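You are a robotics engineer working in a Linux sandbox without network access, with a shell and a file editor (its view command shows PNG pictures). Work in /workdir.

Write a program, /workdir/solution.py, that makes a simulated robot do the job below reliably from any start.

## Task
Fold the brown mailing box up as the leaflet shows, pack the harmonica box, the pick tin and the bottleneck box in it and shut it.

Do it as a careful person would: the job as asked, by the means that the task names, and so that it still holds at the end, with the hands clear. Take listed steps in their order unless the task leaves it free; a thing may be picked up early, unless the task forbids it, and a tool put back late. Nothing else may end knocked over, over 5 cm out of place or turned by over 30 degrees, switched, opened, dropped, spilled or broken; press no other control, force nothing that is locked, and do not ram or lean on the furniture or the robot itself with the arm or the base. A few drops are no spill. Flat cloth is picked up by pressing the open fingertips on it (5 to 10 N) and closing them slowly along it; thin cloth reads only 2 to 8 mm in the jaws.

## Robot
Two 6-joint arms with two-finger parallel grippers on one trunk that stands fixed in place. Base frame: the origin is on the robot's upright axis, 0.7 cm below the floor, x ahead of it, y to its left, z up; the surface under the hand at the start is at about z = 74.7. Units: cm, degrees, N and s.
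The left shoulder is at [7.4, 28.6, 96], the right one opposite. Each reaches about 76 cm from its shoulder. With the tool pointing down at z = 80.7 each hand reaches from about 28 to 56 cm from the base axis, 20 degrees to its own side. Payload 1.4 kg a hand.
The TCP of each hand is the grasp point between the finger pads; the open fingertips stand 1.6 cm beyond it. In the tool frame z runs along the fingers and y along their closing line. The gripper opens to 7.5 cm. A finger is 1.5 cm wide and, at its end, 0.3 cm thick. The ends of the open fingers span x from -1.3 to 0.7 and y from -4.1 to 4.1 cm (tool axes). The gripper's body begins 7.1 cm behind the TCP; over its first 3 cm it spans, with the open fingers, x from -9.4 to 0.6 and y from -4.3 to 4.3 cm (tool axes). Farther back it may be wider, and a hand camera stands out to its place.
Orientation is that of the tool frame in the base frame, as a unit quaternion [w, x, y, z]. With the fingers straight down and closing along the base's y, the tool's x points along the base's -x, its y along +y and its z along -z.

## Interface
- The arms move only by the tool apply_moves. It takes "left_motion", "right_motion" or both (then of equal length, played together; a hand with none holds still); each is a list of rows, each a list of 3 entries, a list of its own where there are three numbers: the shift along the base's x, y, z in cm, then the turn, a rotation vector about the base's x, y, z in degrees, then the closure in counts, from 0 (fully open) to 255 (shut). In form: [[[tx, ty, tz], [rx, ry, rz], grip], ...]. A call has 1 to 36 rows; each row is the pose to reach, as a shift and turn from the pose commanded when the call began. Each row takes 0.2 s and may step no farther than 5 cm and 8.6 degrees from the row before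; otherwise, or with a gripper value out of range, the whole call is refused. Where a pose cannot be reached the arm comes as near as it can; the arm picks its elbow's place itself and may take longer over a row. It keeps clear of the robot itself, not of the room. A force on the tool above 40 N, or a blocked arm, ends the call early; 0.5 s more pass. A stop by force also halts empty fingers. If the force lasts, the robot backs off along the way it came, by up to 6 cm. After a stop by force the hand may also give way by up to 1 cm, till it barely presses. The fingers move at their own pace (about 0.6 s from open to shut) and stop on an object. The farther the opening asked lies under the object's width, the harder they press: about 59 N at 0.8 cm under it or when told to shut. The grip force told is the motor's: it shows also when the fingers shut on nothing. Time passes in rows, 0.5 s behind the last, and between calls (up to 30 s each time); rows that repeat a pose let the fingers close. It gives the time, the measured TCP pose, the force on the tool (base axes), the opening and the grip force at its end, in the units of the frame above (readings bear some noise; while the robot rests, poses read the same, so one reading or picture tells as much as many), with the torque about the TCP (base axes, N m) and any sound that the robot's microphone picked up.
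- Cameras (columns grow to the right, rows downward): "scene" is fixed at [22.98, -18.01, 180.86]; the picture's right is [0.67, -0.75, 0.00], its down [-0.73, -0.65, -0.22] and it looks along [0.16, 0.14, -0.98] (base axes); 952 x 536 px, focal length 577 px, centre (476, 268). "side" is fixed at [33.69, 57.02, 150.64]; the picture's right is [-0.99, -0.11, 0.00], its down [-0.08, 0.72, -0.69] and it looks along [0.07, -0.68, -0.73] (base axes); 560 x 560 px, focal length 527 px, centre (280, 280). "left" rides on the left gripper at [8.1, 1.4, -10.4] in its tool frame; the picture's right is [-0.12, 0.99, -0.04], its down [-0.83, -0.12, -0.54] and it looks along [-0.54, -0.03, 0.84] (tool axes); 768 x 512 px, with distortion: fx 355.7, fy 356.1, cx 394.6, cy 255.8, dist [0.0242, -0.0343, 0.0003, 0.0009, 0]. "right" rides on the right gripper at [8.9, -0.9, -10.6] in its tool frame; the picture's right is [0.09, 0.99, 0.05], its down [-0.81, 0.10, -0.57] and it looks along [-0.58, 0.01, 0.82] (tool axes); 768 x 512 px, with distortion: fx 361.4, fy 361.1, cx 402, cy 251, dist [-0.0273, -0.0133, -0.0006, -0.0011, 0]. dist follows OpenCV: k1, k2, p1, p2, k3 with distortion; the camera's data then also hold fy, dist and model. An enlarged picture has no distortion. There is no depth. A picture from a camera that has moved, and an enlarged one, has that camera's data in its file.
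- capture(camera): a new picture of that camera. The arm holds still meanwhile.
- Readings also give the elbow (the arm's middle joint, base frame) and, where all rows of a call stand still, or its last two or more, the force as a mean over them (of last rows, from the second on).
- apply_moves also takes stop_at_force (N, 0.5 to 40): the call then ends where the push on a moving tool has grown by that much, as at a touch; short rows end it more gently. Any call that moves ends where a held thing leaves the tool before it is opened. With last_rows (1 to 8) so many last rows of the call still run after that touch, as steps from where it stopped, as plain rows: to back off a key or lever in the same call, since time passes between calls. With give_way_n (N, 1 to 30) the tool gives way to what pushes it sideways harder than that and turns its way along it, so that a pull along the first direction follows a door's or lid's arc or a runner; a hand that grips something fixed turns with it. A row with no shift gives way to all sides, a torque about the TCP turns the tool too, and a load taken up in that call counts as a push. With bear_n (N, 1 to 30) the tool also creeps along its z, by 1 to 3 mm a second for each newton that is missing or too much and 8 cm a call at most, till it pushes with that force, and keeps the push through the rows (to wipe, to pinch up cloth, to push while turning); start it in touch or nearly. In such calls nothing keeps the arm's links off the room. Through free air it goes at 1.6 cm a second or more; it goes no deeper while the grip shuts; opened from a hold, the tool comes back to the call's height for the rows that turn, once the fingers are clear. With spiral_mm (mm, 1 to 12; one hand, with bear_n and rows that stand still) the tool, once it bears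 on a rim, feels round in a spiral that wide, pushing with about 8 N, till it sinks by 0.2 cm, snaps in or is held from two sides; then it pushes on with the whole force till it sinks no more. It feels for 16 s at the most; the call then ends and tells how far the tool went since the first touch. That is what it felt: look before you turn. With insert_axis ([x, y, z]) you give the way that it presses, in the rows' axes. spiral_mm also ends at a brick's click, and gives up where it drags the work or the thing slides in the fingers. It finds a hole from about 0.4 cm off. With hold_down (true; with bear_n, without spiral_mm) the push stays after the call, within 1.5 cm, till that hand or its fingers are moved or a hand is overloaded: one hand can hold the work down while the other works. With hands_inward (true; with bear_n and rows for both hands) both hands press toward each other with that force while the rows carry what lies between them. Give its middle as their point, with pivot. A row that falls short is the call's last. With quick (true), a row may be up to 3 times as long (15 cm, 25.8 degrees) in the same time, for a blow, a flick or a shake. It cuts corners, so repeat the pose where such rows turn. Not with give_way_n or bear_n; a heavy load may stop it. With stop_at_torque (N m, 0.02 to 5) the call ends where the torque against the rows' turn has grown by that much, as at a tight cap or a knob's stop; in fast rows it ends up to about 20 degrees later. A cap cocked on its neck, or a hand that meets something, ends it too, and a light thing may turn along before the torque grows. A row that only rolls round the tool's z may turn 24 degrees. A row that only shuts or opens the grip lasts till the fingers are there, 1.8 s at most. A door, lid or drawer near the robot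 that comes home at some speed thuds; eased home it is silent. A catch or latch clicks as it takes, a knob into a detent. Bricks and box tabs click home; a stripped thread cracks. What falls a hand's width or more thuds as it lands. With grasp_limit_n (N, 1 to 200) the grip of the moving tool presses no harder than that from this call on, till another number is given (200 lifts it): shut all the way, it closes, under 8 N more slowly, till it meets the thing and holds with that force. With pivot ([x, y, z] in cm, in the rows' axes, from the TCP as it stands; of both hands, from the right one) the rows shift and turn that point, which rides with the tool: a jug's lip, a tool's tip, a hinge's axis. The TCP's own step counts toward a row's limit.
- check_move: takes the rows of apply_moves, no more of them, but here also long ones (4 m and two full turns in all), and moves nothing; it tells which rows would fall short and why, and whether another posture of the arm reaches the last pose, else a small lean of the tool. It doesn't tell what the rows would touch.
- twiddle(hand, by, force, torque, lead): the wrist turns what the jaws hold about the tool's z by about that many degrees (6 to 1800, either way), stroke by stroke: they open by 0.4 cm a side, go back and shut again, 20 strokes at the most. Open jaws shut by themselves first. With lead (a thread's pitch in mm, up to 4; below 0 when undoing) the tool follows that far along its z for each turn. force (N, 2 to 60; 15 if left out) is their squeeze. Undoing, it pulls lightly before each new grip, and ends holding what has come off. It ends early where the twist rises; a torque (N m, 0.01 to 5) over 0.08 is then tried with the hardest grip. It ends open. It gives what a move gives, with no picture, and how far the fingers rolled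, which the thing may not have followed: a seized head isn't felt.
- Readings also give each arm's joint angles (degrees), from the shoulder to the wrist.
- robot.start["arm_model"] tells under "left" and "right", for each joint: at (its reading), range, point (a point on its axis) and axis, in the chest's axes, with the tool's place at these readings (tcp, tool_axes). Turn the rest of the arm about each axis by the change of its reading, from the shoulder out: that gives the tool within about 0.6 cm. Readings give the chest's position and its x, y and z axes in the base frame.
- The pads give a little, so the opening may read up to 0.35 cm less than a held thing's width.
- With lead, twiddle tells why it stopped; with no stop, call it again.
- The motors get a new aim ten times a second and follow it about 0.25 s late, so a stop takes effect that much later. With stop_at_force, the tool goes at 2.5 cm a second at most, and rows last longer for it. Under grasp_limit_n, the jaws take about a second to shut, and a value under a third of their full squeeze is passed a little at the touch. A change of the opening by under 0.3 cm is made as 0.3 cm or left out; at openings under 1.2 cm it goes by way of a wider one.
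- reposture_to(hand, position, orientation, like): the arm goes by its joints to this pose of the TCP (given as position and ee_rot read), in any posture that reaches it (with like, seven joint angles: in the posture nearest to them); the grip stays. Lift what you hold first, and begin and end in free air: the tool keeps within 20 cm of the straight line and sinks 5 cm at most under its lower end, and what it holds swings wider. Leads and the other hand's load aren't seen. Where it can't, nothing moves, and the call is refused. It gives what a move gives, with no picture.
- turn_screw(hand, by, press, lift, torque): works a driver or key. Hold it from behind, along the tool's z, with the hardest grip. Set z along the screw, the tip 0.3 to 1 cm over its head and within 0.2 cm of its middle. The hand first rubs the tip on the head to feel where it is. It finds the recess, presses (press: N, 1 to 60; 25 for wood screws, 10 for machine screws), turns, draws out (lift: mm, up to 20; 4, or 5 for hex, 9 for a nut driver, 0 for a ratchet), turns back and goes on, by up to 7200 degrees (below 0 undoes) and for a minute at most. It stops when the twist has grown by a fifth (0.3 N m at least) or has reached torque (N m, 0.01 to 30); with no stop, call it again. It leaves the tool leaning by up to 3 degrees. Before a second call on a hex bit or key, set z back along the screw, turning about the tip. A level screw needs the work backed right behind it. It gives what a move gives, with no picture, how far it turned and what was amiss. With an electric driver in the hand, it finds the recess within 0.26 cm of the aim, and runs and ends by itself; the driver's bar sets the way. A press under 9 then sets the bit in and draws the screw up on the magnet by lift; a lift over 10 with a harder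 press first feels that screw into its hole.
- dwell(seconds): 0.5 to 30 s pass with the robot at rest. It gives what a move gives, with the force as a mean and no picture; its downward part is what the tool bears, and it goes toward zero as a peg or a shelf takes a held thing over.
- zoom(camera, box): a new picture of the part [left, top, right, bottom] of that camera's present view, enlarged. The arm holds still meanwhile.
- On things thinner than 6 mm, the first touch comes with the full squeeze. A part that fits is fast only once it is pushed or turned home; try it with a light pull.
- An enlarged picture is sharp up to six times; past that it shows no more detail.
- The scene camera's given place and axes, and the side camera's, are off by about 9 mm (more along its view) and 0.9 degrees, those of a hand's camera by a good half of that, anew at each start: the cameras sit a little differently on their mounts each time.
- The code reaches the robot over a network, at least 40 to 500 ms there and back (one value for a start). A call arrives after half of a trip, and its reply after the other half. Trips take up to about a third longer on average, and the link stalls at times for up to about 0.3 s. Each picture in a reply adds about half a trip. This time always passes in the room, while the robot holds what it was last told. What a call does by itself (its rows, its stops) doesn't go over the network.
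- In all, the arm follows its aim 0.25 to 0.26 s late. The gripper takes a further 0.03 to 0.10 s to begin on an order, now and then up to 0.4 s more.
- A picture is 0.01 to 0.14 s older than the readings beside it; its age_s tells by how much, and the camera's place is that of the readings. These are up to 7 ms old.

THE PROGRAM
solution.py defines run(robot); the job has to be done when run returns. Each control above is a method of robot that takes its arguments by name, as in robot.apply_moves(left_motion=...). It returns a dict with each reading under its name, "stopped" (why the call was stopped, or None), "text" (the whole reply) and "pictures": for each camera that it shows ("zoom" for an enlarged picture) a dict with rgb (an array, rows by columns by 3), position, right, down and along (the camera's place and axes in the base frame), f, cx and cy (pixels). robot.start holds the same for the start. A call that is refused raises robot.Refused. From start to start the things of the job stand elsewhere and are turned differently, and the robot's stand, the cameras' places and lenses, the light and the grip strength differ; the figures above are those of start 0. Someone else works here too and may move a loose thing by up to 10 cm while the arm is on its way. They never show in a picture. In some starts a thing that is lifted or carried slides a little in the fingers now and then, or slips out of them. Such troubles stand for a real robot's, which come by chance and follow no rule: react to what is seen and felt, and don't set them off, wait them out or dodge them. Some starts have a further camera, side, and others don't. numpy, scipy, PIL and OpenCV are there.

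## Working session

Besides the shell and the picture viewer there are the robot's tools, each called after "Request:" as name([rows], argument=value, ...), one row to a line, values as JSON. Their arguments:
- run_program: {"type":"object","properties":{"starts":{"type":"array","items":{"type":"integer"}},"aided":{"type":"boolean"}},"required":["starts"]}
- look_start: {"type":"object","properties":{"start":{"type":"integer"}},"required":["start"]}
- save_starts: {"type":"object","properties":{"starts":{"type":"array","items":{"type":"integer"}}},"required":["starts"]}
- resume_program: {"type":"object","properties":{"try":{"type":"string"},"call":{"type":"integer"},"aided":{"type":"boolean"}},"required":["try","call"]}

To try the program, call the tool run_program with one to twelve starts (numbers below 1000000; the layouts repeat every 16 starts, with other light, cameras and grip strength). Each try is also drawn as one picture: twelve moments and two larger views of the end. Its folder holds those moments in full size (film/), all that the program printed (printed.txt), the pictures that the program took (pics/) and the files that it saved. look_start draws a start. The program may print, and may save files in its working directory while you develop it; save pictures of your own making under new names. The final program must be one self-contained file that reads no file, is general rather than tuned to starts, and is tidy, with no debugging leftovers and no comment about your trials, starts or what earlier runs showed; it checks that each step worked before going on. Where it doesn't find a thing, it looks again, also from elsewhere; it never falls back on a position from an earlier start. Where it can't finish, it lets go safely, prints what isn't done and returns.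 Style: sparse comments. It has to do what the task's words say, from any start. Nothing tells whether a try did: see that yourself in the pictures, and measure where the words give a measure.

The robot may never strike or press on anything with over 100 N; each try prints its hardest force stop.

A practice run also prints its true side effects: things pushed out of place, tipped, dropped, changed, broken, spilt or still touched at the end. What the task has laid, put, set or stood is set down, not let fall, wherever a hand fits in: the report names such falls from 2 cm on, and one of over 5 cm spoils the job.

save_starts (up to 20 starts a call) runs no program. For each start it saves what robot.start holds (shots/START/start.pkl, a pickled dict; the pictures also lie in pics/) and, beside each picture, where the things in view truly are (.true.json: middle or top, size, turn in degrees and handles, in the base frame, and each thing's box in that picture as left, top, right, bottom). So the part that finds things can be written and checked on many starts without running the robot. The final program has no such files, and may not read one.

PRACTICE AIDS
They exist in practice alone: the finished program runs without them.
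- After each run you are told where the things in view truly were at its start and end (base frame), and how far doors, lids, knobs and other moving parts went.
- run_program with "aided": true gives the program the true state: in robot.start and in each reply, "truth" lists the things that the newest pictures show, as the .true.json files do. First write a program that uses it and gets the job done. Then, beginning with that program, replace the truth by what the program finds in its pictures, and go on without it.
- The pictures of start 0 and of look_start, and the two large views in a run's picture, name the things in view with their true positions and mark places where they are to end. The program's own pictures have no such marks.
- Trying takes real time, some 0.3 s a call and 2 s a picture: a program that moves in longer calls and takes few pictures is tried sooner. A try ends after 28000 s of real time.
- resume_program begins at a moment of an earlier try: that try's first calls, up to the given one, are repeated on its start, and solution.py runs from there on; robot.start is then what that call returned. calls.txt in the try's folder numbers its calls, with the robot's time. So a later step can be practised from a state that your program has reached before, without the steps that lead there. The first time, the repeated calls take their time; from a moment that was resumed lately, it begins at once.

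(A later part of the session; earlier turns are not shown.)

```bash
cd /workdir && sed -n 561,1120p solution.py
```

```text
        apart = (uv - uv[:, None]) / scale[:, None, None]
        together = (abs(dot(apart, n[:, None])) < 0.2) & (abs(dot(apart, t[:, None])) < 0.3) & (abs(t @ t.T) > 0.95)
        self.weight /= np.maximum(together @ self.weight, 1)
        self.spread = np.linalg.norm(self.J, axis=1) * width
        self.at, self.strength = np.zeros((len(k), 6)), np.zeros((len(k), 6))
        if not len(k):
            return
        reach = int(np.clip(np.max(2.5 * self.spread + 3 * self.sigma), 8, 90))
        steps = np.arange(-reach - 3, reach + 4)
        grid = uv[:, None] + steps[None, :, None] * n[:, None]
        side = (np.clip(0.12 * scale, 1, 2.5)[:, None] * t)[:, None]
        profile = sum(view.sample(view.tones, grid + j * side) for j in range(-2, 3)) / 5
        step = (profile[:, 4:] + profile[:, 3:-1] - profile[:, 1:-3] - profile[:, :-4]) / 2
        size = np.linalg.norm(step, axis=2)
        # A cut is darker than the face beside it, unless it looks up; then either of its borders may show.
        cut, upward = (EDGE_CREASE[k] == 0)[:, None] * -2 * HALF_CARD * dot(g, face)[:, None], out[:, 2:] > 0.6
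        size[(cut > 1) & ~upward & (step[:, :, 0] > 0)] *= 0.15
        a, b, c = size[:, :-2], size[:, 1:-1], size[:, 2:]
        peak = (b >= a) & (b > c) & view.shows(grid[:, 3:-3])
        floor = 0.03 + 2 * np.percentile(size, 35, axis=1)[:, None]
        strength = np.where(peak, b ** 3 / (b ** 3 + floor ** 3), 0)
        at = steps[3:-3] + np.clip(0.5 * (a - c) / np.minimum(a - 2 * b + c, -1e-6), -0.5, 0.5)
        at, strength = np.hstack([at, at - cut]), np.hstack([strength, 0.7 * strength * (upward & (cut > 1))])
        rank = strength * np.exp(-0.5 * (at / (2 * self.spread + 4 * self.sigma)[:, None]) ** 2)
        best = np.argsort(-rank, 1)[:, :6]
        self.at, self.strength = np.take_along_axis(at, best, 1), np.take_along_axis(strength, best, 1)


CLUTTER, SEEN = 0.12, 0.45


def settle(lines, x, x0, blurs):
    """Robust least squares on edge candidates, from blurred to sharp; unknowns are in units of their doubt."""
    J, at, strength, sigma, weight = lines.J, lines.at, lines.strength, lines.sigma, lines.weight
    for blur in blurs:
        s = np.hypot(sigma, blur)
        r = at - (J @ x)[:, None]
        like = strength * np.exp(-0.5 * (r / s[:, None]) ** 2)
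        share = like / (like.sum(1) + CLUTTER)[:, None] * (0.35 * weight / s ** 2)[:, None]
        H = (J * share.sum(1)[:, None]).T @ J + np.eye(len(x))
        x = x + np.linalg.solve(H, J.T @ (share * r).sum(1) - (x - x0))
    like = (strength * np.exp(-0.5 * ((at - (J @ x)[:, None]) / s[:, None]) ** 2)).max(1)
    return x, H, like, 0.35 * weight @ np.log((1 + like / CLUTTER) / 3) - 0.5 * (x - x0) @ (x - x0)


class Fit:
    """Fits the box and the camera's shift to a view's edges; they are `mean` + `basis` @ x, with x of spread 1."""

    def __init__(self, view, mean, basis):
        rng = np.random.default_rng(0)
        self.x = np.zeros(basis.shape[1])
        for width, starts in ((1.0, 70), (1.0, 15), (0.5, 6), (0.2, 3), (0.05, 1), (0.0, 1)):
            self.put(view, mean + basis @ self.x)
            lines = EdgeLines(view, self.box, basis, width)
            blurs = [lines.spread * b for b in (0.7, 0.5, 0.35, 0.35, 0.25, 0.18, 0.12, 0.08, 0.05, 0.05)]
            runs = [settle(lines, rng.normal(size=len(self.x)) * width * (j > 1), -self.x,
                           blurs[(0, 5, 2)[min(j, 2)]:]) for j in range(starts)]
            step, self.H, like, self.score = max(runs, key=lambda r: r[3])
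            self.x = self.x + step
        self.put(view, mean + basis @ self.x)
        cut = lines.weight * (EDGE_CREASE[lines.k] == 0)
        self.support = float(cut @ like / (cut.sum() + 1e-6))
        self.good = self.support > (0.3 if self.score > 0 else SEEN) and cut @ like > 15

    def put(self, view, values):
        self.box = Box(zip(KEYS, values))
        view.place(values[len(KEYS):])


class Belief:
    """A Kalman estimate of the box, of both arms' errors and of where the cameras truly sit."""

    def __init__(self):
        mount, stand = np.r_[[0.4] * 3, [0.4] * 3], np.r_[[1.0] * 3, [0.9] * 3]
        parts = {'box': (0, np.full(len(KEYS), 0.1)), 'left arm': (ARM_ERROR, ARM_DOUBT), 'right arm': (ARM_ERROR, ARM_DOUBT),
                 'left': (0, mount), 'right': (0, mount), 'scene': (0, stand), 'side': (0, stand)}
        ends = np.cumsum([len(doubt) for _, doubt in parts.values()])
        self.part = {name: slice(end - len(parts[name][1]), end) for name, end in zip(parts, ends)}
        self.x = np.concatenate([mean + 0 * doubt for mean, doubt in parts.values()])
        self.C = np.diag(np.concatenate([doubt for _, doubt in parts.values()]) ** 2)
        self.locked = set()

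    @property
    def box(self):
        return Box(zip(KEYS, self.x))

    def expect(self, key, value, doubt):
        i = KEYS.index(key)
        self.C[i, :] = self.C[:, i] = 0
        self.x[i], self.C[i, i] = value, doubt ** 2

    def lock(self, angles):
        self.locked.update(angles)
        for name, angle in angles.items():
            self.expect(name, angle, 0.3)

    def loosen(self, keys, doubt):
        for i in map(KEYS.index, set(keys) - self.locked):
            self.C[i, i] += doubt ** 2

    def loosen_folds(self, doubt):
        self.loosen([key for key in KEYS[4:] if abs(self.box[key]) > 5], doubt)

    def distrust(self, arm):
        part = self.part[arm.name + ' arm']
        self.C[part, part] += np.diag(ARM_DOUBT ** 2)

    def measure(self, A, values, noise):
        gain = self.C @ A.T @ np.linalg.inv(A @ self.C @ A.T + noise ** 2 * np.eye(len(A)))
        self.x += gain @ (values - A @ self.x)
        self.C -= gain @ A @ self.C

    def prior(self, view):
        """Mean and basis of the box and the view's shift, and how the whole estimate follows them."""
        M = np.vstack([np.eye(len(self.x))[self.part['box']], view.terms])
        cov = M @ self.C @ M.T
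        cov[-6:, -6:] += view.scatter
        basis = np.linalg.cholesky(cov + 1e-8 * np.eye(len(cov)))
        return M @ self.x, basis, np.linalg.solve(basis, M @ self.C).T

    def absorb(self, view):
        mean, basis, follow = self.prior(view)
        fit = Fit(view, mean, basis)
        if fit.good:
            self.x += follow @ fit.x
            self.C -= follow @ (np.eye(len(mean)) - np.linalg.inv(fit.H)) @ follow.T
        view.place((mean + basis @ fit.x * fit.good)[len(KEYS):])
        return fit

    def weigh(self, views, guesses, least=SEEN):
        """Takes in views under the guess that explains them best. A guess is its odds and {key: (value, doubt)}.

        Tells the largest share of the box's edges that one of the views bears out; up to `least` nothing is taken in.
        """
        outcomes = []
        for odds, guess in guesses:
            belief = copy.deepcopy(self)
            for key, (value, doubt) in guess.items():
                belief.expect(key, value, doubt)
            fits = [belief.absorb(view) for view in views]
            outcomes.append((odds + sum(fit.score for fit in fits), belief, fits))
        _, best, fits = max(outcomes, key=lambda outcome: outcome[0])
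        support = max(fit.support * fit.good for fit in fits)
        if support > least:
            self.x[:], self.C = best.x, best.C
        return support


# ---------------------------------------------------------------- the robot

def find_fingertip(view, tip, R, y):
    """The picture point of the fingertip's corner that is expected at `y` along the closing line, or None."""
    centre = view.project(tip + R @ V(0.55, y, 0))
    up = unit(centre - view.project(tip + R @ V(0.6, y + 0.05 * np.sign(y), -1)))
    right, k, step = V(-up[1], up[0]), view.f[0] / np.linalg.norm(tip - view.p), 0.02
    a, b = np.arange(-1.8, 1.8, step), np.arange(1.8, -3, -step)
    red = view.sample(view.rgb, centre + k * (a[None, :, None] * right + b[:, None, None] * up)).max(2)
    dark = cv2.threshold(red, 0, 1, cv2.THRESH_BINARY_INV + cv2.THRESH_OTSU)[1]
    dark = cv2.morphologyEx(dark, cv2.MORPH_OPEN, np.ones((11, 7), np.uint8))
    count, labels, stats, _ = cv2.connectedComponentsWithStats(dark)
    if count < 2:
        return None
    i = 1 + np.argmax(stats[1:, cv2.CC_STAT_AREA])
    finger, top = labels == i, stats[i, cv2.CC_STAT_TOP]
    if not 3 < top < len(b) - 55 or finger[top + 10].sum() * step > 0.75 or finger[top + 50].sum() * step > 1.6:
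        return None
    return centre + k * ((a[0] + np.flatnonzero(finger[top + 4]).mean() * step) * right + (b[top] + step / 2) * up)


class Rig:
    clicks = 0

    def __init__(self, robot):
        self.robot = robot
        self.left, self.right = self.arms = [Arm(name, robot.start) for name in ('left', 'right')]
        self.fixed = {name: View(pic) for name, pic in robot.start['pictures'].items() if name in ('scene', 'side')}
        self.belief = Belief()
        for arm in self.arms:
            arm.error = self.belief.x[self.belief.part[arm.name + ' arm']]

    @property
    def box(self):
        return self.belief.box

    @property
    def holder(self):
        return self.left.holding or self.right.holding

    def other(self, arm):
        return self.right if arm is self.left else self.left

    def call(self, control, **arguments):
        reply = getattr(self.robot, control)(**arguments)
        self.clicks += len(re.findall('heard:.*click', reply['text']))
        if 'left_position' in reply:
            for arm in self.arms:
                arm.read(reply)
        return reply

    def move(self, arm, path, step=3.0, turn=7.0, rest=0, resumes=4, **options):
        """Takes a hand through waypoints (pose, opening, push); what is left out or None stays."""
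        now, rows = (arm.aim, arm.wanted_opening, arm.push), []
        for waypoint in path:
            goal = [old if new is None else new for new, old in itertools.zip_longest(waypoint, now)]
            shift = between(now[0], goal[0])
            asked = between(*(Posture(arm.side, T).pushing(push) for T, _, push in (now, goal)))
            count = int(max(norm(shift[3:]) / step, norm(shift[:3]) / turn, norm(asked[3:]) / 4.4, norm(asked[:3]) / 8,
                            norm((goal[2] - now[2])[:3]) / (4 if now[2].any() else 2), 0.1) + 0.99)
            rows += [(nudged(now[0], shift * u), goal[1], now[2] + (goal[2] - now[2]) * u) for u in np.arange(1, count + 1) / count]
            now = goal
        rows += rows[-1:] * rest
        return all(self.play(arm, rows[i:i + 36], options, resumes) for i in range(0, len(rows), 36))

    def play(self, arm, rows, options, resumes):
        wanted = [arm.as_read(T, push) for T, _, push in rows]
        poses = [Posture(arm.side, T).pushing(row[2]) for T, row in zip(wanted, rows)]
        motion = [[((T - arm.sent) @ V(*-TIP, 1))[:3].tolist(), rotvec((T @ inv(arm.sent))[:3, :3]).tolist(),
                   int(np.clip(round(255 * (1 - row[1] / FULL_OPENING)), 0, 255))] for T, row in zip(poses, rows)]
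        reply = self.call('apply_moves', **{arm.name + '_motion': motion}, **options)
        short = re.search(r'row (\d+):.*?short by ([\d.]+) cm and ([\d.]+)', reply['text'])
        before, last = arm.sent, int(short.group(1)) - 1 if short else -1
        arm.wanted, (_, arm.wanted_opening, arm.push), arm.sent = wanted[last], rows[last], poses[last]
        if reply['stopped']:
            other = self.other(arm)
            held, push = other.aim, other.push
            for each in self.arms:
                each.wanted, each.sent, each.push, each.astray = each.reading, each.reading, NO_PUSH, True
            if not (resumes and re.search(r'left the tool|\(%s hand\)' % other.name, reply['text'])):
                return False
            row = re.search(r'stopped in row (\d+)', reply['text'])
            return ((not push.any() or self.go(other, held, None, push))
                    and self.move(arm, rows[int(row.group(1)) - 1 if row else -1:], resumes=resumes - 1, **options))
        if short:
            back = between(poses[last], ([before] + poses)[last])
            back *= min(1, (float(short.group(2)) + float(short.group(3)) / 5) / (norm(back[3:]) + norm(back[:3]) / 5 + 0.01))
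            arm.wanted, arm.sent, arm.astray = nudged(arm.wanted, back), nudged(arm.sent, back), True
        return norm(rows[last][0] - rows[-1][0]) < 0.5

    def go(self, arm, T=None, opening=None, push=None, **options):
        return self.move(arm, [(T, opening, push)], **options)

    def hold(self, seconds=8):
        self.call('dwell', seconds=seconds)

    def regain(self, arm):
        """After a stop the commanded pose is only roughly known; in free air this sets it anew."""
        if arm.astray:
            p, R = split(arm.sent @ pose(-TIP))
            try:
                self.call('reposture_to', hand=arm.name, position=p.tolist(),
                          orientation=np.roll(Rotation.from_matrix(R).as_quat(), 1).tolist())
                arm.astray = False
            except self.robot.Refused:
                pass

    def home_in(self, arm, T, within=0.15, tries=2):
        """Makes up for the joints' friction till the hand is where it should be."""
        for _ in range(tries):
            miss = T[:3, 3] - arm.tip
            if norm(miss) > within:
                self.go(arm, pose(miss * min(1, 1.5 / norm(miss))) @ arm.aim)

    def view(self, camera, centre=None, size=None):
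        """A new picture, enlarged to `size` cm around `centre` if that is given, placed by the present estimate."""
        arm = {'left': self.left, 'right': self.right}.get(camera)
        if centre is None:
            view = View(self.call('capture', camera=camera)['pictures'][camera])
        else:
            whole = self.view(camera) if arm else self.fixed[camera]
            if not arm:
                whole.place(self.belief.x[self.belief.part[camera]].copy())
            half = min(whole.f[0] * size / 2 / np.linalg.norm(centre - whole.p), whole.h / 2 - 1)
            middle = np.clip(whole.project(centre), half, V(whole.w, whole.h) - half)
            part = [int(v) for v in (*(middle - half), *(middle + half))]
            view = View(self.call('zoom', camera=camera, box=part)['pictures']['zoom'])
        return self.placed(view, camera)

    def placed(self, view, camera):
        arm = {'left': self.left, 'right': self.right}.get(camera)
        part = self.belief.part
        view.terms = np.zeros((6, len(self.belief.x)))
        if arm:
            posture = Posture(arm.side, arm.reading)
            J = posture.joint_effects() * JOINT_SCATTER
            view.pivot, view.scatter = posture.tip, J @ J.T + np.diag(np.repeat([0.1, 0.04], 3) ** 2)
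            view.terms[:, part[camera + ' arm']] = posture.error_terms(arm.push)
            view.terms[:, part[camera]] = np.kron(np.eye(2), posture.R)
        else:
            view.terms[:, part[camera]] = np.eye(6)
            view.scatter = np.diag(np.repeat([0.015, 0.03], 3) ** 2)
< truncated lines 291-300 >
...ef sight_fingers(self, arm):
        """Learns from the fingertips in a hand's picture how its camera sits on the hand."""
        view = self.view(arm.name, arm.tip, 10)
        view.place(np.zeros(6))
        ys = [0.0] if arm.opening < 0.3 else [s * (arm.opening / 2 + 0.12) for s in (1, -1)]
        tip, R = split(arm.reading)
        found = [find_fingertip(view, tip, R, y) for y in ys]
        if any(uv is None for uv in found):
            return False
        corners = moved(arm.reading, np.array([(0.55, y, 0) for y in ys]))
        expected = view.project(corners)
        A = np.zeros((expected.size, len(self.belief.x)))
        for j, nudge in enumerate(np.kron(np.eye(2), R).T):
            view.place(0.05 * nudge)
            A[:, self.belief.part[arm.name].start + j] = (view.project(corners) - expected).ravel() / 0.05
        self.belief.measure(A, (np.array(found) - expected).ravel(), 0.003 * view.f[0])
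        return True


# ---------------------------------------------------------------- planning

TIP_BALLS, FINGER_BALLS = 12, 52
HOLD = force(-12 * EZ)
FAIR = 0.25
Option = collections.namedtuple('Option', 'score cost stroke arm grip hold')
Stage = collections.namedtuple('Stage', 'T opening angles floor press', defaults=({}, np.eye(4), 0))


def lean(degrees):
    return turned(-EX, degrees)


def spot(out, up, inward=0.0):
    """A hand's frame beside a crease, with the jaws across it and leaning `inward`."""
    return shifted(0, out, -up) @ lean(inward)


def on_flap(angle, radius):
    """The frame of a hand that holds a flap by its faces, `radius` from the crease."""
    return lean(angle - 90) @ shifted(z=-radius)


def grips(places, tilts, cost):
    """Ways to set the hand in a frame: along its x, tilted about the closing line, either way round."""
    ways = list(itertools.product(places, tilts, (0, 180)))
    return (np.array([shifted(x) @ turned(EY, tilt) @ turned(EZ, flip) for x, tilt, flip in ways]),
            np.array([cost(x, tilt) for x, tilt, _ in ways]))


def pokes():
    """Ways to point shut fingers at a spot from above."""
    tilts = [(0, 0)] + list(itertools.product((20, 38), range(0, 360, 45)))
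    Rs = np.array([rot(EZ, way) @ rot(EX, tilt) @ rot(EZ, roll) @ DOWN for tilt, way in tilts for roll in range(0, 360, 45)])
    return pose(R=Rs)


def gap(balls, others):
    (P, r), (Q, s) = balls, others
    Q, s = Q.reshape(-1, 3), np.broadcast_to(s, Q.shape[:-1]).ravel()
    return ((cdist(P.reshape(-1, 3), Q) - s).min(1).reshape(P.shape[:-1]) - r).min(-1)


def hand_at(arm, T, opening):
    balls = hand_balls(opening, arm.camera)
    return moved(T, balls[:, :3]), balls[:, 3]


def nearest(distances, held):
    """The least of these distances; the fingers may touch what is `held`."""
    for name in distances.keys() & held:
        distances[name][..., :FINGER_BALLS] = np.inf
    return np.min(list(distances.values()), 0)


def room(balls, box, floor=None, held=()):
    """How far balls are from the table and the box. In the blank's frame, if the floor's pose in it is given."""
    P, r = balls
    distances = box.distances(P, floor)
    distances['table'] = P[..., 2] - (box['z'] if floor is None else 0)
    return (nearest(distances, held) - r)[..., TIP_BALLS if held else 0:].min(-1)


class Stroke:
    """A hand's work on the box: its stages in the frame `base`, the grips to choose from and the panels it touches."""

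    def __init__(self, base, stages, ways, held, back_off=4.0, helper=None, only=None):
        self.base, self.stages, (self.grips, self.costs) = base, stages, ways
        self.held, self.back_off, self.helper, self.only = held, back_off, helper, only
        first = base @ stages[0].T @ self.grips @ shifted(z=-back_off)
        self.poses = np.stack([first] + [stage.floor @ base @ stage.T @ self.grips for stage in stages], 1)
        self.rooms = self.shuns = None

    def room(self, arm, box):
        if self.rooms is None:
            self.rooms = np.min([room(hand_at(arm, self.poses[:, i], stage.opening), box.but(stage.angles), stage.floor, self.held)
                                 for i, stage in enumerate(self.stages[:1] + self.stages)], 0)
        return 0.5 + self.rooms


class Planner(Rig):
    """Scores are in cm of clearance, or the like of it; 1 is ample and 0 is none."""

    lid_spread = False

    def clear_of_things(self, balls, held=(), floor=None):
        """How far balls are from the things on the table; the box's contents go with it if its floor is given a pose."""
        P, r = balls
        inside = P if floor is None else moved(self.box.T @ inv(floor), P)
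        distances = {name: prism.distance(inside if name in self.contents else P) for name, prism in self.things.items()}
        return (nearest({**distances, 'far': 0 * P[..., 0] + 30}, held) - r).min(-1)

    def scores(self, arm, stroke, box):
        poses = box.T @ stroke.poses
        scores = np.minimum(arm.ease(poses).min(1), 1)
        if scores.max() <= 0:
            return scores
        limits = [scores, stroke.room(arm, box)]
        for i, stage in enumerate(stroke.stages, 1):
            hand = hand_at(arm, poses[:, i], stage.opening)
            limits += [self.clear_of_things(hand, stroke.held, box.T @ stage.floor) / 1.5]
            if stage.press:
                limits += [arm.ease(Posture(arm.side, poses[:, i]).pushing(force(-stage.press * EZ))),
                           -self.table.beside(hand[0][:, :TIP_BALLS]).max(1) / 2]
        if self.other(arm).holding:
            apart = gap(self.bulk(arm, poses), self.bulk(self.other(arm), self.holder.on(box))).min(1)
            limits += [np.interp(apart, [1, 1.5, 2.7, 5], [0, FAIR / 2, FAIR, 1])]
        if stroke.shuns is not None:
            limits += [(gap(self.bulk(arm, poses[:, -1]), self.bulk(self.other(arm), stroke.shuns)) - 1) / 4]
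        return np.min(limits, 0)

    def bulk(self, arm, T=None):
        return arm.bulk(Posture(arm.side, arm.pose if T is None else T))

    def way_cost(self, arm, T):
        return np.abs(Posture(arm.side, T).q - Posture(arm.side, arm.pose).q).max(-1) / 1000

    def options(self, stroke, box):
        """The best grips for a stroke; where it needs a helper, each with the best hold of the other hand."""
        for arm in [arm for arm in self.arms if not arm.holding and stroke.only in (None, arm)]:
            scores = self.scores(arm, stroke, box)
            costs = stroke.costs + self.way_cost(arm, box.T @ stroke.poses[:, 0])
            best = [i for i in np.argsort(costs - scores) if scores[i] > 0]
            if best and not stroke.helper:
                yield Option(scores[best[0]], costs[best[0]], stroke, arm, stroke.grips[best[0]], None)
            elif best:
                holds, poses, hold_scores, hold_costs = self.holds(self.other(arm), stroke, box)
                helper, radii = self.bulk(self.other(arm), box.T @ poses)
                for i in best[::len(best) // 20 + 1]:
                    worker = self.bulk(arm, box.T @ stroke.poses[i])[0].reshape(poses.shape[1], -1, len(radii), 3)
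                    apart = np.min([gap((helper[:, k], radii), (balls, radii)) for k, balls in enumerate(worker)], 0)
                    both = np.minimum(np.minimum(hold_scores, scores[i]), (apart - 1) / 4)
                    j = np.argmax(both - hold_costs - (both <= 0))
                    yield Option(both[j], hold_costs[j] + costs[i], stroke, arm, stroke.grips[i], holds[j])

    def choose(self, strokes, box):
        options = [option for stroke in strokes for option in self.options(stroke, box) if option.score > 0]
        return max(options, key=lambda o: o.score - o.cost - (o.score < FAIR), default=Option(0, 0, None, None, None, None))

    def holds(self, arm, stroke, box):
        """The ways in which `arm` can steady the box: grips, poses, scores and costs. By default shut fingers press on it."""
        if isinstance(stroke.helper, Stroke):
            ways = stroke.helper
            return ways.grips, ways.poses, self.scores(arm, ways, box), ways.costs + self.way_cost(arm, box.T @ ways.poses[:, 0])
        states = [box.but(stage.angles) for stage in stroke.stages[::-2]]
        points = block((-5.5, 0, 5.5), (-5.5, 0, 6.5), [0.3])
        for name, ys in (('lid', (17, 24)), ('front', [-12])):
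            if name in stroke.helper and all(abs(state[n]) < 4 for state in states for n in lineage(name)):
                points += block((-4.5, 4.5), ys, [0.3])
        poses = np.concatenate(np.array([pose(p) for p in points])[:, None] @ pokes())
        scores = np.minimum(arm.ease(Posture(arm.side, box.T @ poses).pushing(HOLD)), arm.ease(box.T @ poses @ shifted(z=-4)))
        keep = np.argsort(-scores)[:max((scores > 0).sum(), 1)]
        poses, scores = poses[keep], np.minimum(scores[keep], 1)
        for state in states:
            scores = np.minimum(scores, room(hand_at(arm, poses, 0), state, np.eye(4), ['floor']) * 1.5)
        stays = np.abs(box.T @ poses - arm.aim).max((1, 2)) < 1
        stays &= self.way_cost(arm, box.T @ poses) < 0.008
        return poses, poses[:, None], scores, self.way_cost(arm, box.T @ poses) + 0.5 * (1 + poses[:, 2, 2]) + 0.2 * ~stays

    def lid_room(self, T):
        """How far from other things and the robot's shelf the lid would lie, while it is raised and laid on the table."""
        outline = self.box.but({'tip': 0, 'back': 0, 'lid': 0}).outline()
        P = moved(T, outline[outline[:, 1] > 14.7])
        return np.minimum(self.clear_of_things((P, 0)), P[..., 0].min(-1) - 14) if self.lid_spread else np.inf

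    def places(self):
        """The poses that the box can be slid to, each with its way there; those first where both hands reach all round it."""
        box = self.box
        here, step = V(*(box[key] for key in PLACE)), V(2, 3, 10)
        low, high = np.int32((V((25, -22, here[2] - 205), (51, 43, here[2] + 205)) - here) / step)
        cells = np.array(sorted(block(*map(range, np.minimum(low, 0), np.maximum(high, 0) + 1)), key=any))
        goals = here + cells * step
        T = pose(goals * [1, 1, 0] + box['z'] * EZ, from_rotvec(goals * EZ))
        outline = moved(T, box.but({'tip': 0, 'back': box['back'] - box['tip'] / 3}).outline())
        support = self.table.beside(moved(T, np.array(block((-4, 4), (-13, 14), [0]) + [(0, 29, 0)]))).max(1)
        shelf = (outline[..., 0] + 7 * (outline[..., 2] < box['z'] + 2.5)).min(1) - 15
        limits = [self.clear_of_things((outline, 0), floor=T) - 0.3, shelf, 65 - outline[..., 0].max(1), -support]
        good = (limits[0] > 0.5) & (self.lid_room(T) > 1.3)
        for arm in [arm for arm in self.arms if arm.holding]:
            limits += [arm.ease(T @ arm.holding.held) - 0.1]
            good &= (arm.ease(T @ arm.holding.held @ shifted(z=-5)) > 0) & (arm.ease(T @ inv(box.T) @ arm.holding.on(box)) > FAIR)
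        free = np.all([limit > min(limit[0] - 0.1, 0) for limit in limits], 0)
        goals, good, tree = goals[free], (good & (np.min(limits, 0) > 0))[free], KDTree(cells[free])
        lengths, before = dijkstra(tree.sparse_distance_matrix(tree, 1.8, output_type='coo_matrix'), indices=0, return_predecessors=True)
        boxes = [box.but(dict(zip(PLACE, goal))) for goal in goals]
        for i in np.argsort(lengths):
            boxes[i].way = boxes[before[i]].way + [boxes[i]] if before[i] >= 0 else []
        off = np.column_stack([goals[:, 0] - 40, goals[:, 1] + 5 * cosd(goals[:, 2]), wrap(goals[:, 2], 180) / 4])
        return [boxes[i] for i in np.argsort(norm(off, axis=1) + 1.2 * lengths) if good[i] and lengths[i] < np.inf]

    def place_for(self, rate, score):
        """A place for the box that rates well, or None if none beats this score."""
        best = None
        for rank, box in enumerate(self.places()):
            there = rate(box)
            if there > score + 0.05:
                best, score = box, there
            if best and score > max(0.75 - rank / 400, 0.5):
                break
        return best

    def route(self, arm, goal, opening, load=None):
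        """Poses on a clear way to `goal`, or None. `load` is what the hand holds, as balls in its frame."""
        def blend(at):
            return np.maximum(1 - np.abs(at[:, None] - np.arange(4)), 0)
        ends, box, rng = np.array([arm.aim, goal]), self.box, np.random.default_rng(0)
        q = Posture(arm.side, ends).q
        shares = np.r_[np.linspace(0, 1, 8, False), np.linspace(1, 2, 26, False), np.linspace(2, 3, 9)]
        seeds = Posture(arm.side, np.array([[shifted(z=max(box['z'] + height - T[2, 3], 0)) @ T for T in ends]
                                            for height in (0, 7, 12, 18, 26, 34)])).q
        for scatter, count, slack in ((0, 1, 0.1), (10, 6, 0.3), (25, 12, 0.4), (10, 8, 0.5), (20, 12, 0.7), (6, 8, 1.0)):
            vias = np.concatenate([seeds + (k > 0) * scatter * rng.normal(size=seeds.shape) * V(1, 0.5, 0.5, 1, 1, 2)
                                   for k in range(count)])
            knots = np.array([[q[0], *pair, q[1]]
                              for pair in np.clip(vias, [-140, -60, 48, -77, -75, -108], [140, 100, 160, 77, 75, 108])])
            T = hand_pose(arm.side, blend(shares) @ knots)
            hand, bulk = hand_at(arm, T, max(opening, arm.opening)), self.bulk(arm, T)
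            parts = [hand, (bulk[0][..., 4:, :], bulk[1][4:])] + ([(moved(T, load[0]), load[1])] if load else [])
            clear = np.min([np.minimum(room(part, box), self.clear_of_things(part)) for part in parts]
                           + [6 * arm.ease(T), gap(bulk, self.bulk(self.other(arm))) - 1.5], 0)
            turn = np.degrees(norm(np.diff(T[..., :3, :3], axis=1), axis=(2, 3)) / 1.414)
            rows = np.cumsum(np.maximum(norm(np.diff(T[..., :3, 3], axis=1), axis=2) / 3.8, turn / 7.2), 1)
            rows = np.pad(rows, ((0, 0), (1, 0)))
            needed = np.minimum(np.minimum(clear[:, :1] + 0.5 * rows, clear[:, -1:] + 0.5 * (rows[:, -1:] - rows)) - 0.4, 2.0)
            short = np.maximum(needed - clear, 0).max(1)
            ranks = np.argsort(rows[:, -1] + 40 * short)
            i, seeds = ranks[0], knots[ranks[:6], 1:3] if scatter else seeds
            if short[i] < slack:
                return [*hand_pose(arm.side, blend(np.interp(steps(0, rows[i, -1], 1), rows[i], shares)[1:-1]) @ knots[i]), goal]
        return None

    def travel(self, arm, goal, opening=None, load=None):
        opening = arm.wanted_opening if opening is None else opening
        self.let_up(arm)
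        way = self.route(arm, goal, opening, load)
        if way is None or gap(self.bulk(arm, goal), self.bulk(self.other(arm))) < 2:
            self.park(self.other(arm))
            way = self.route(arm, goal, opening, load)
        if way is None or not self.move(arm, [(T, opening) for T in way], step=4.4, turn=8):
            raise Mishap('the %s hand found no clear way' % arm.name)
        self.regain(arm)
```

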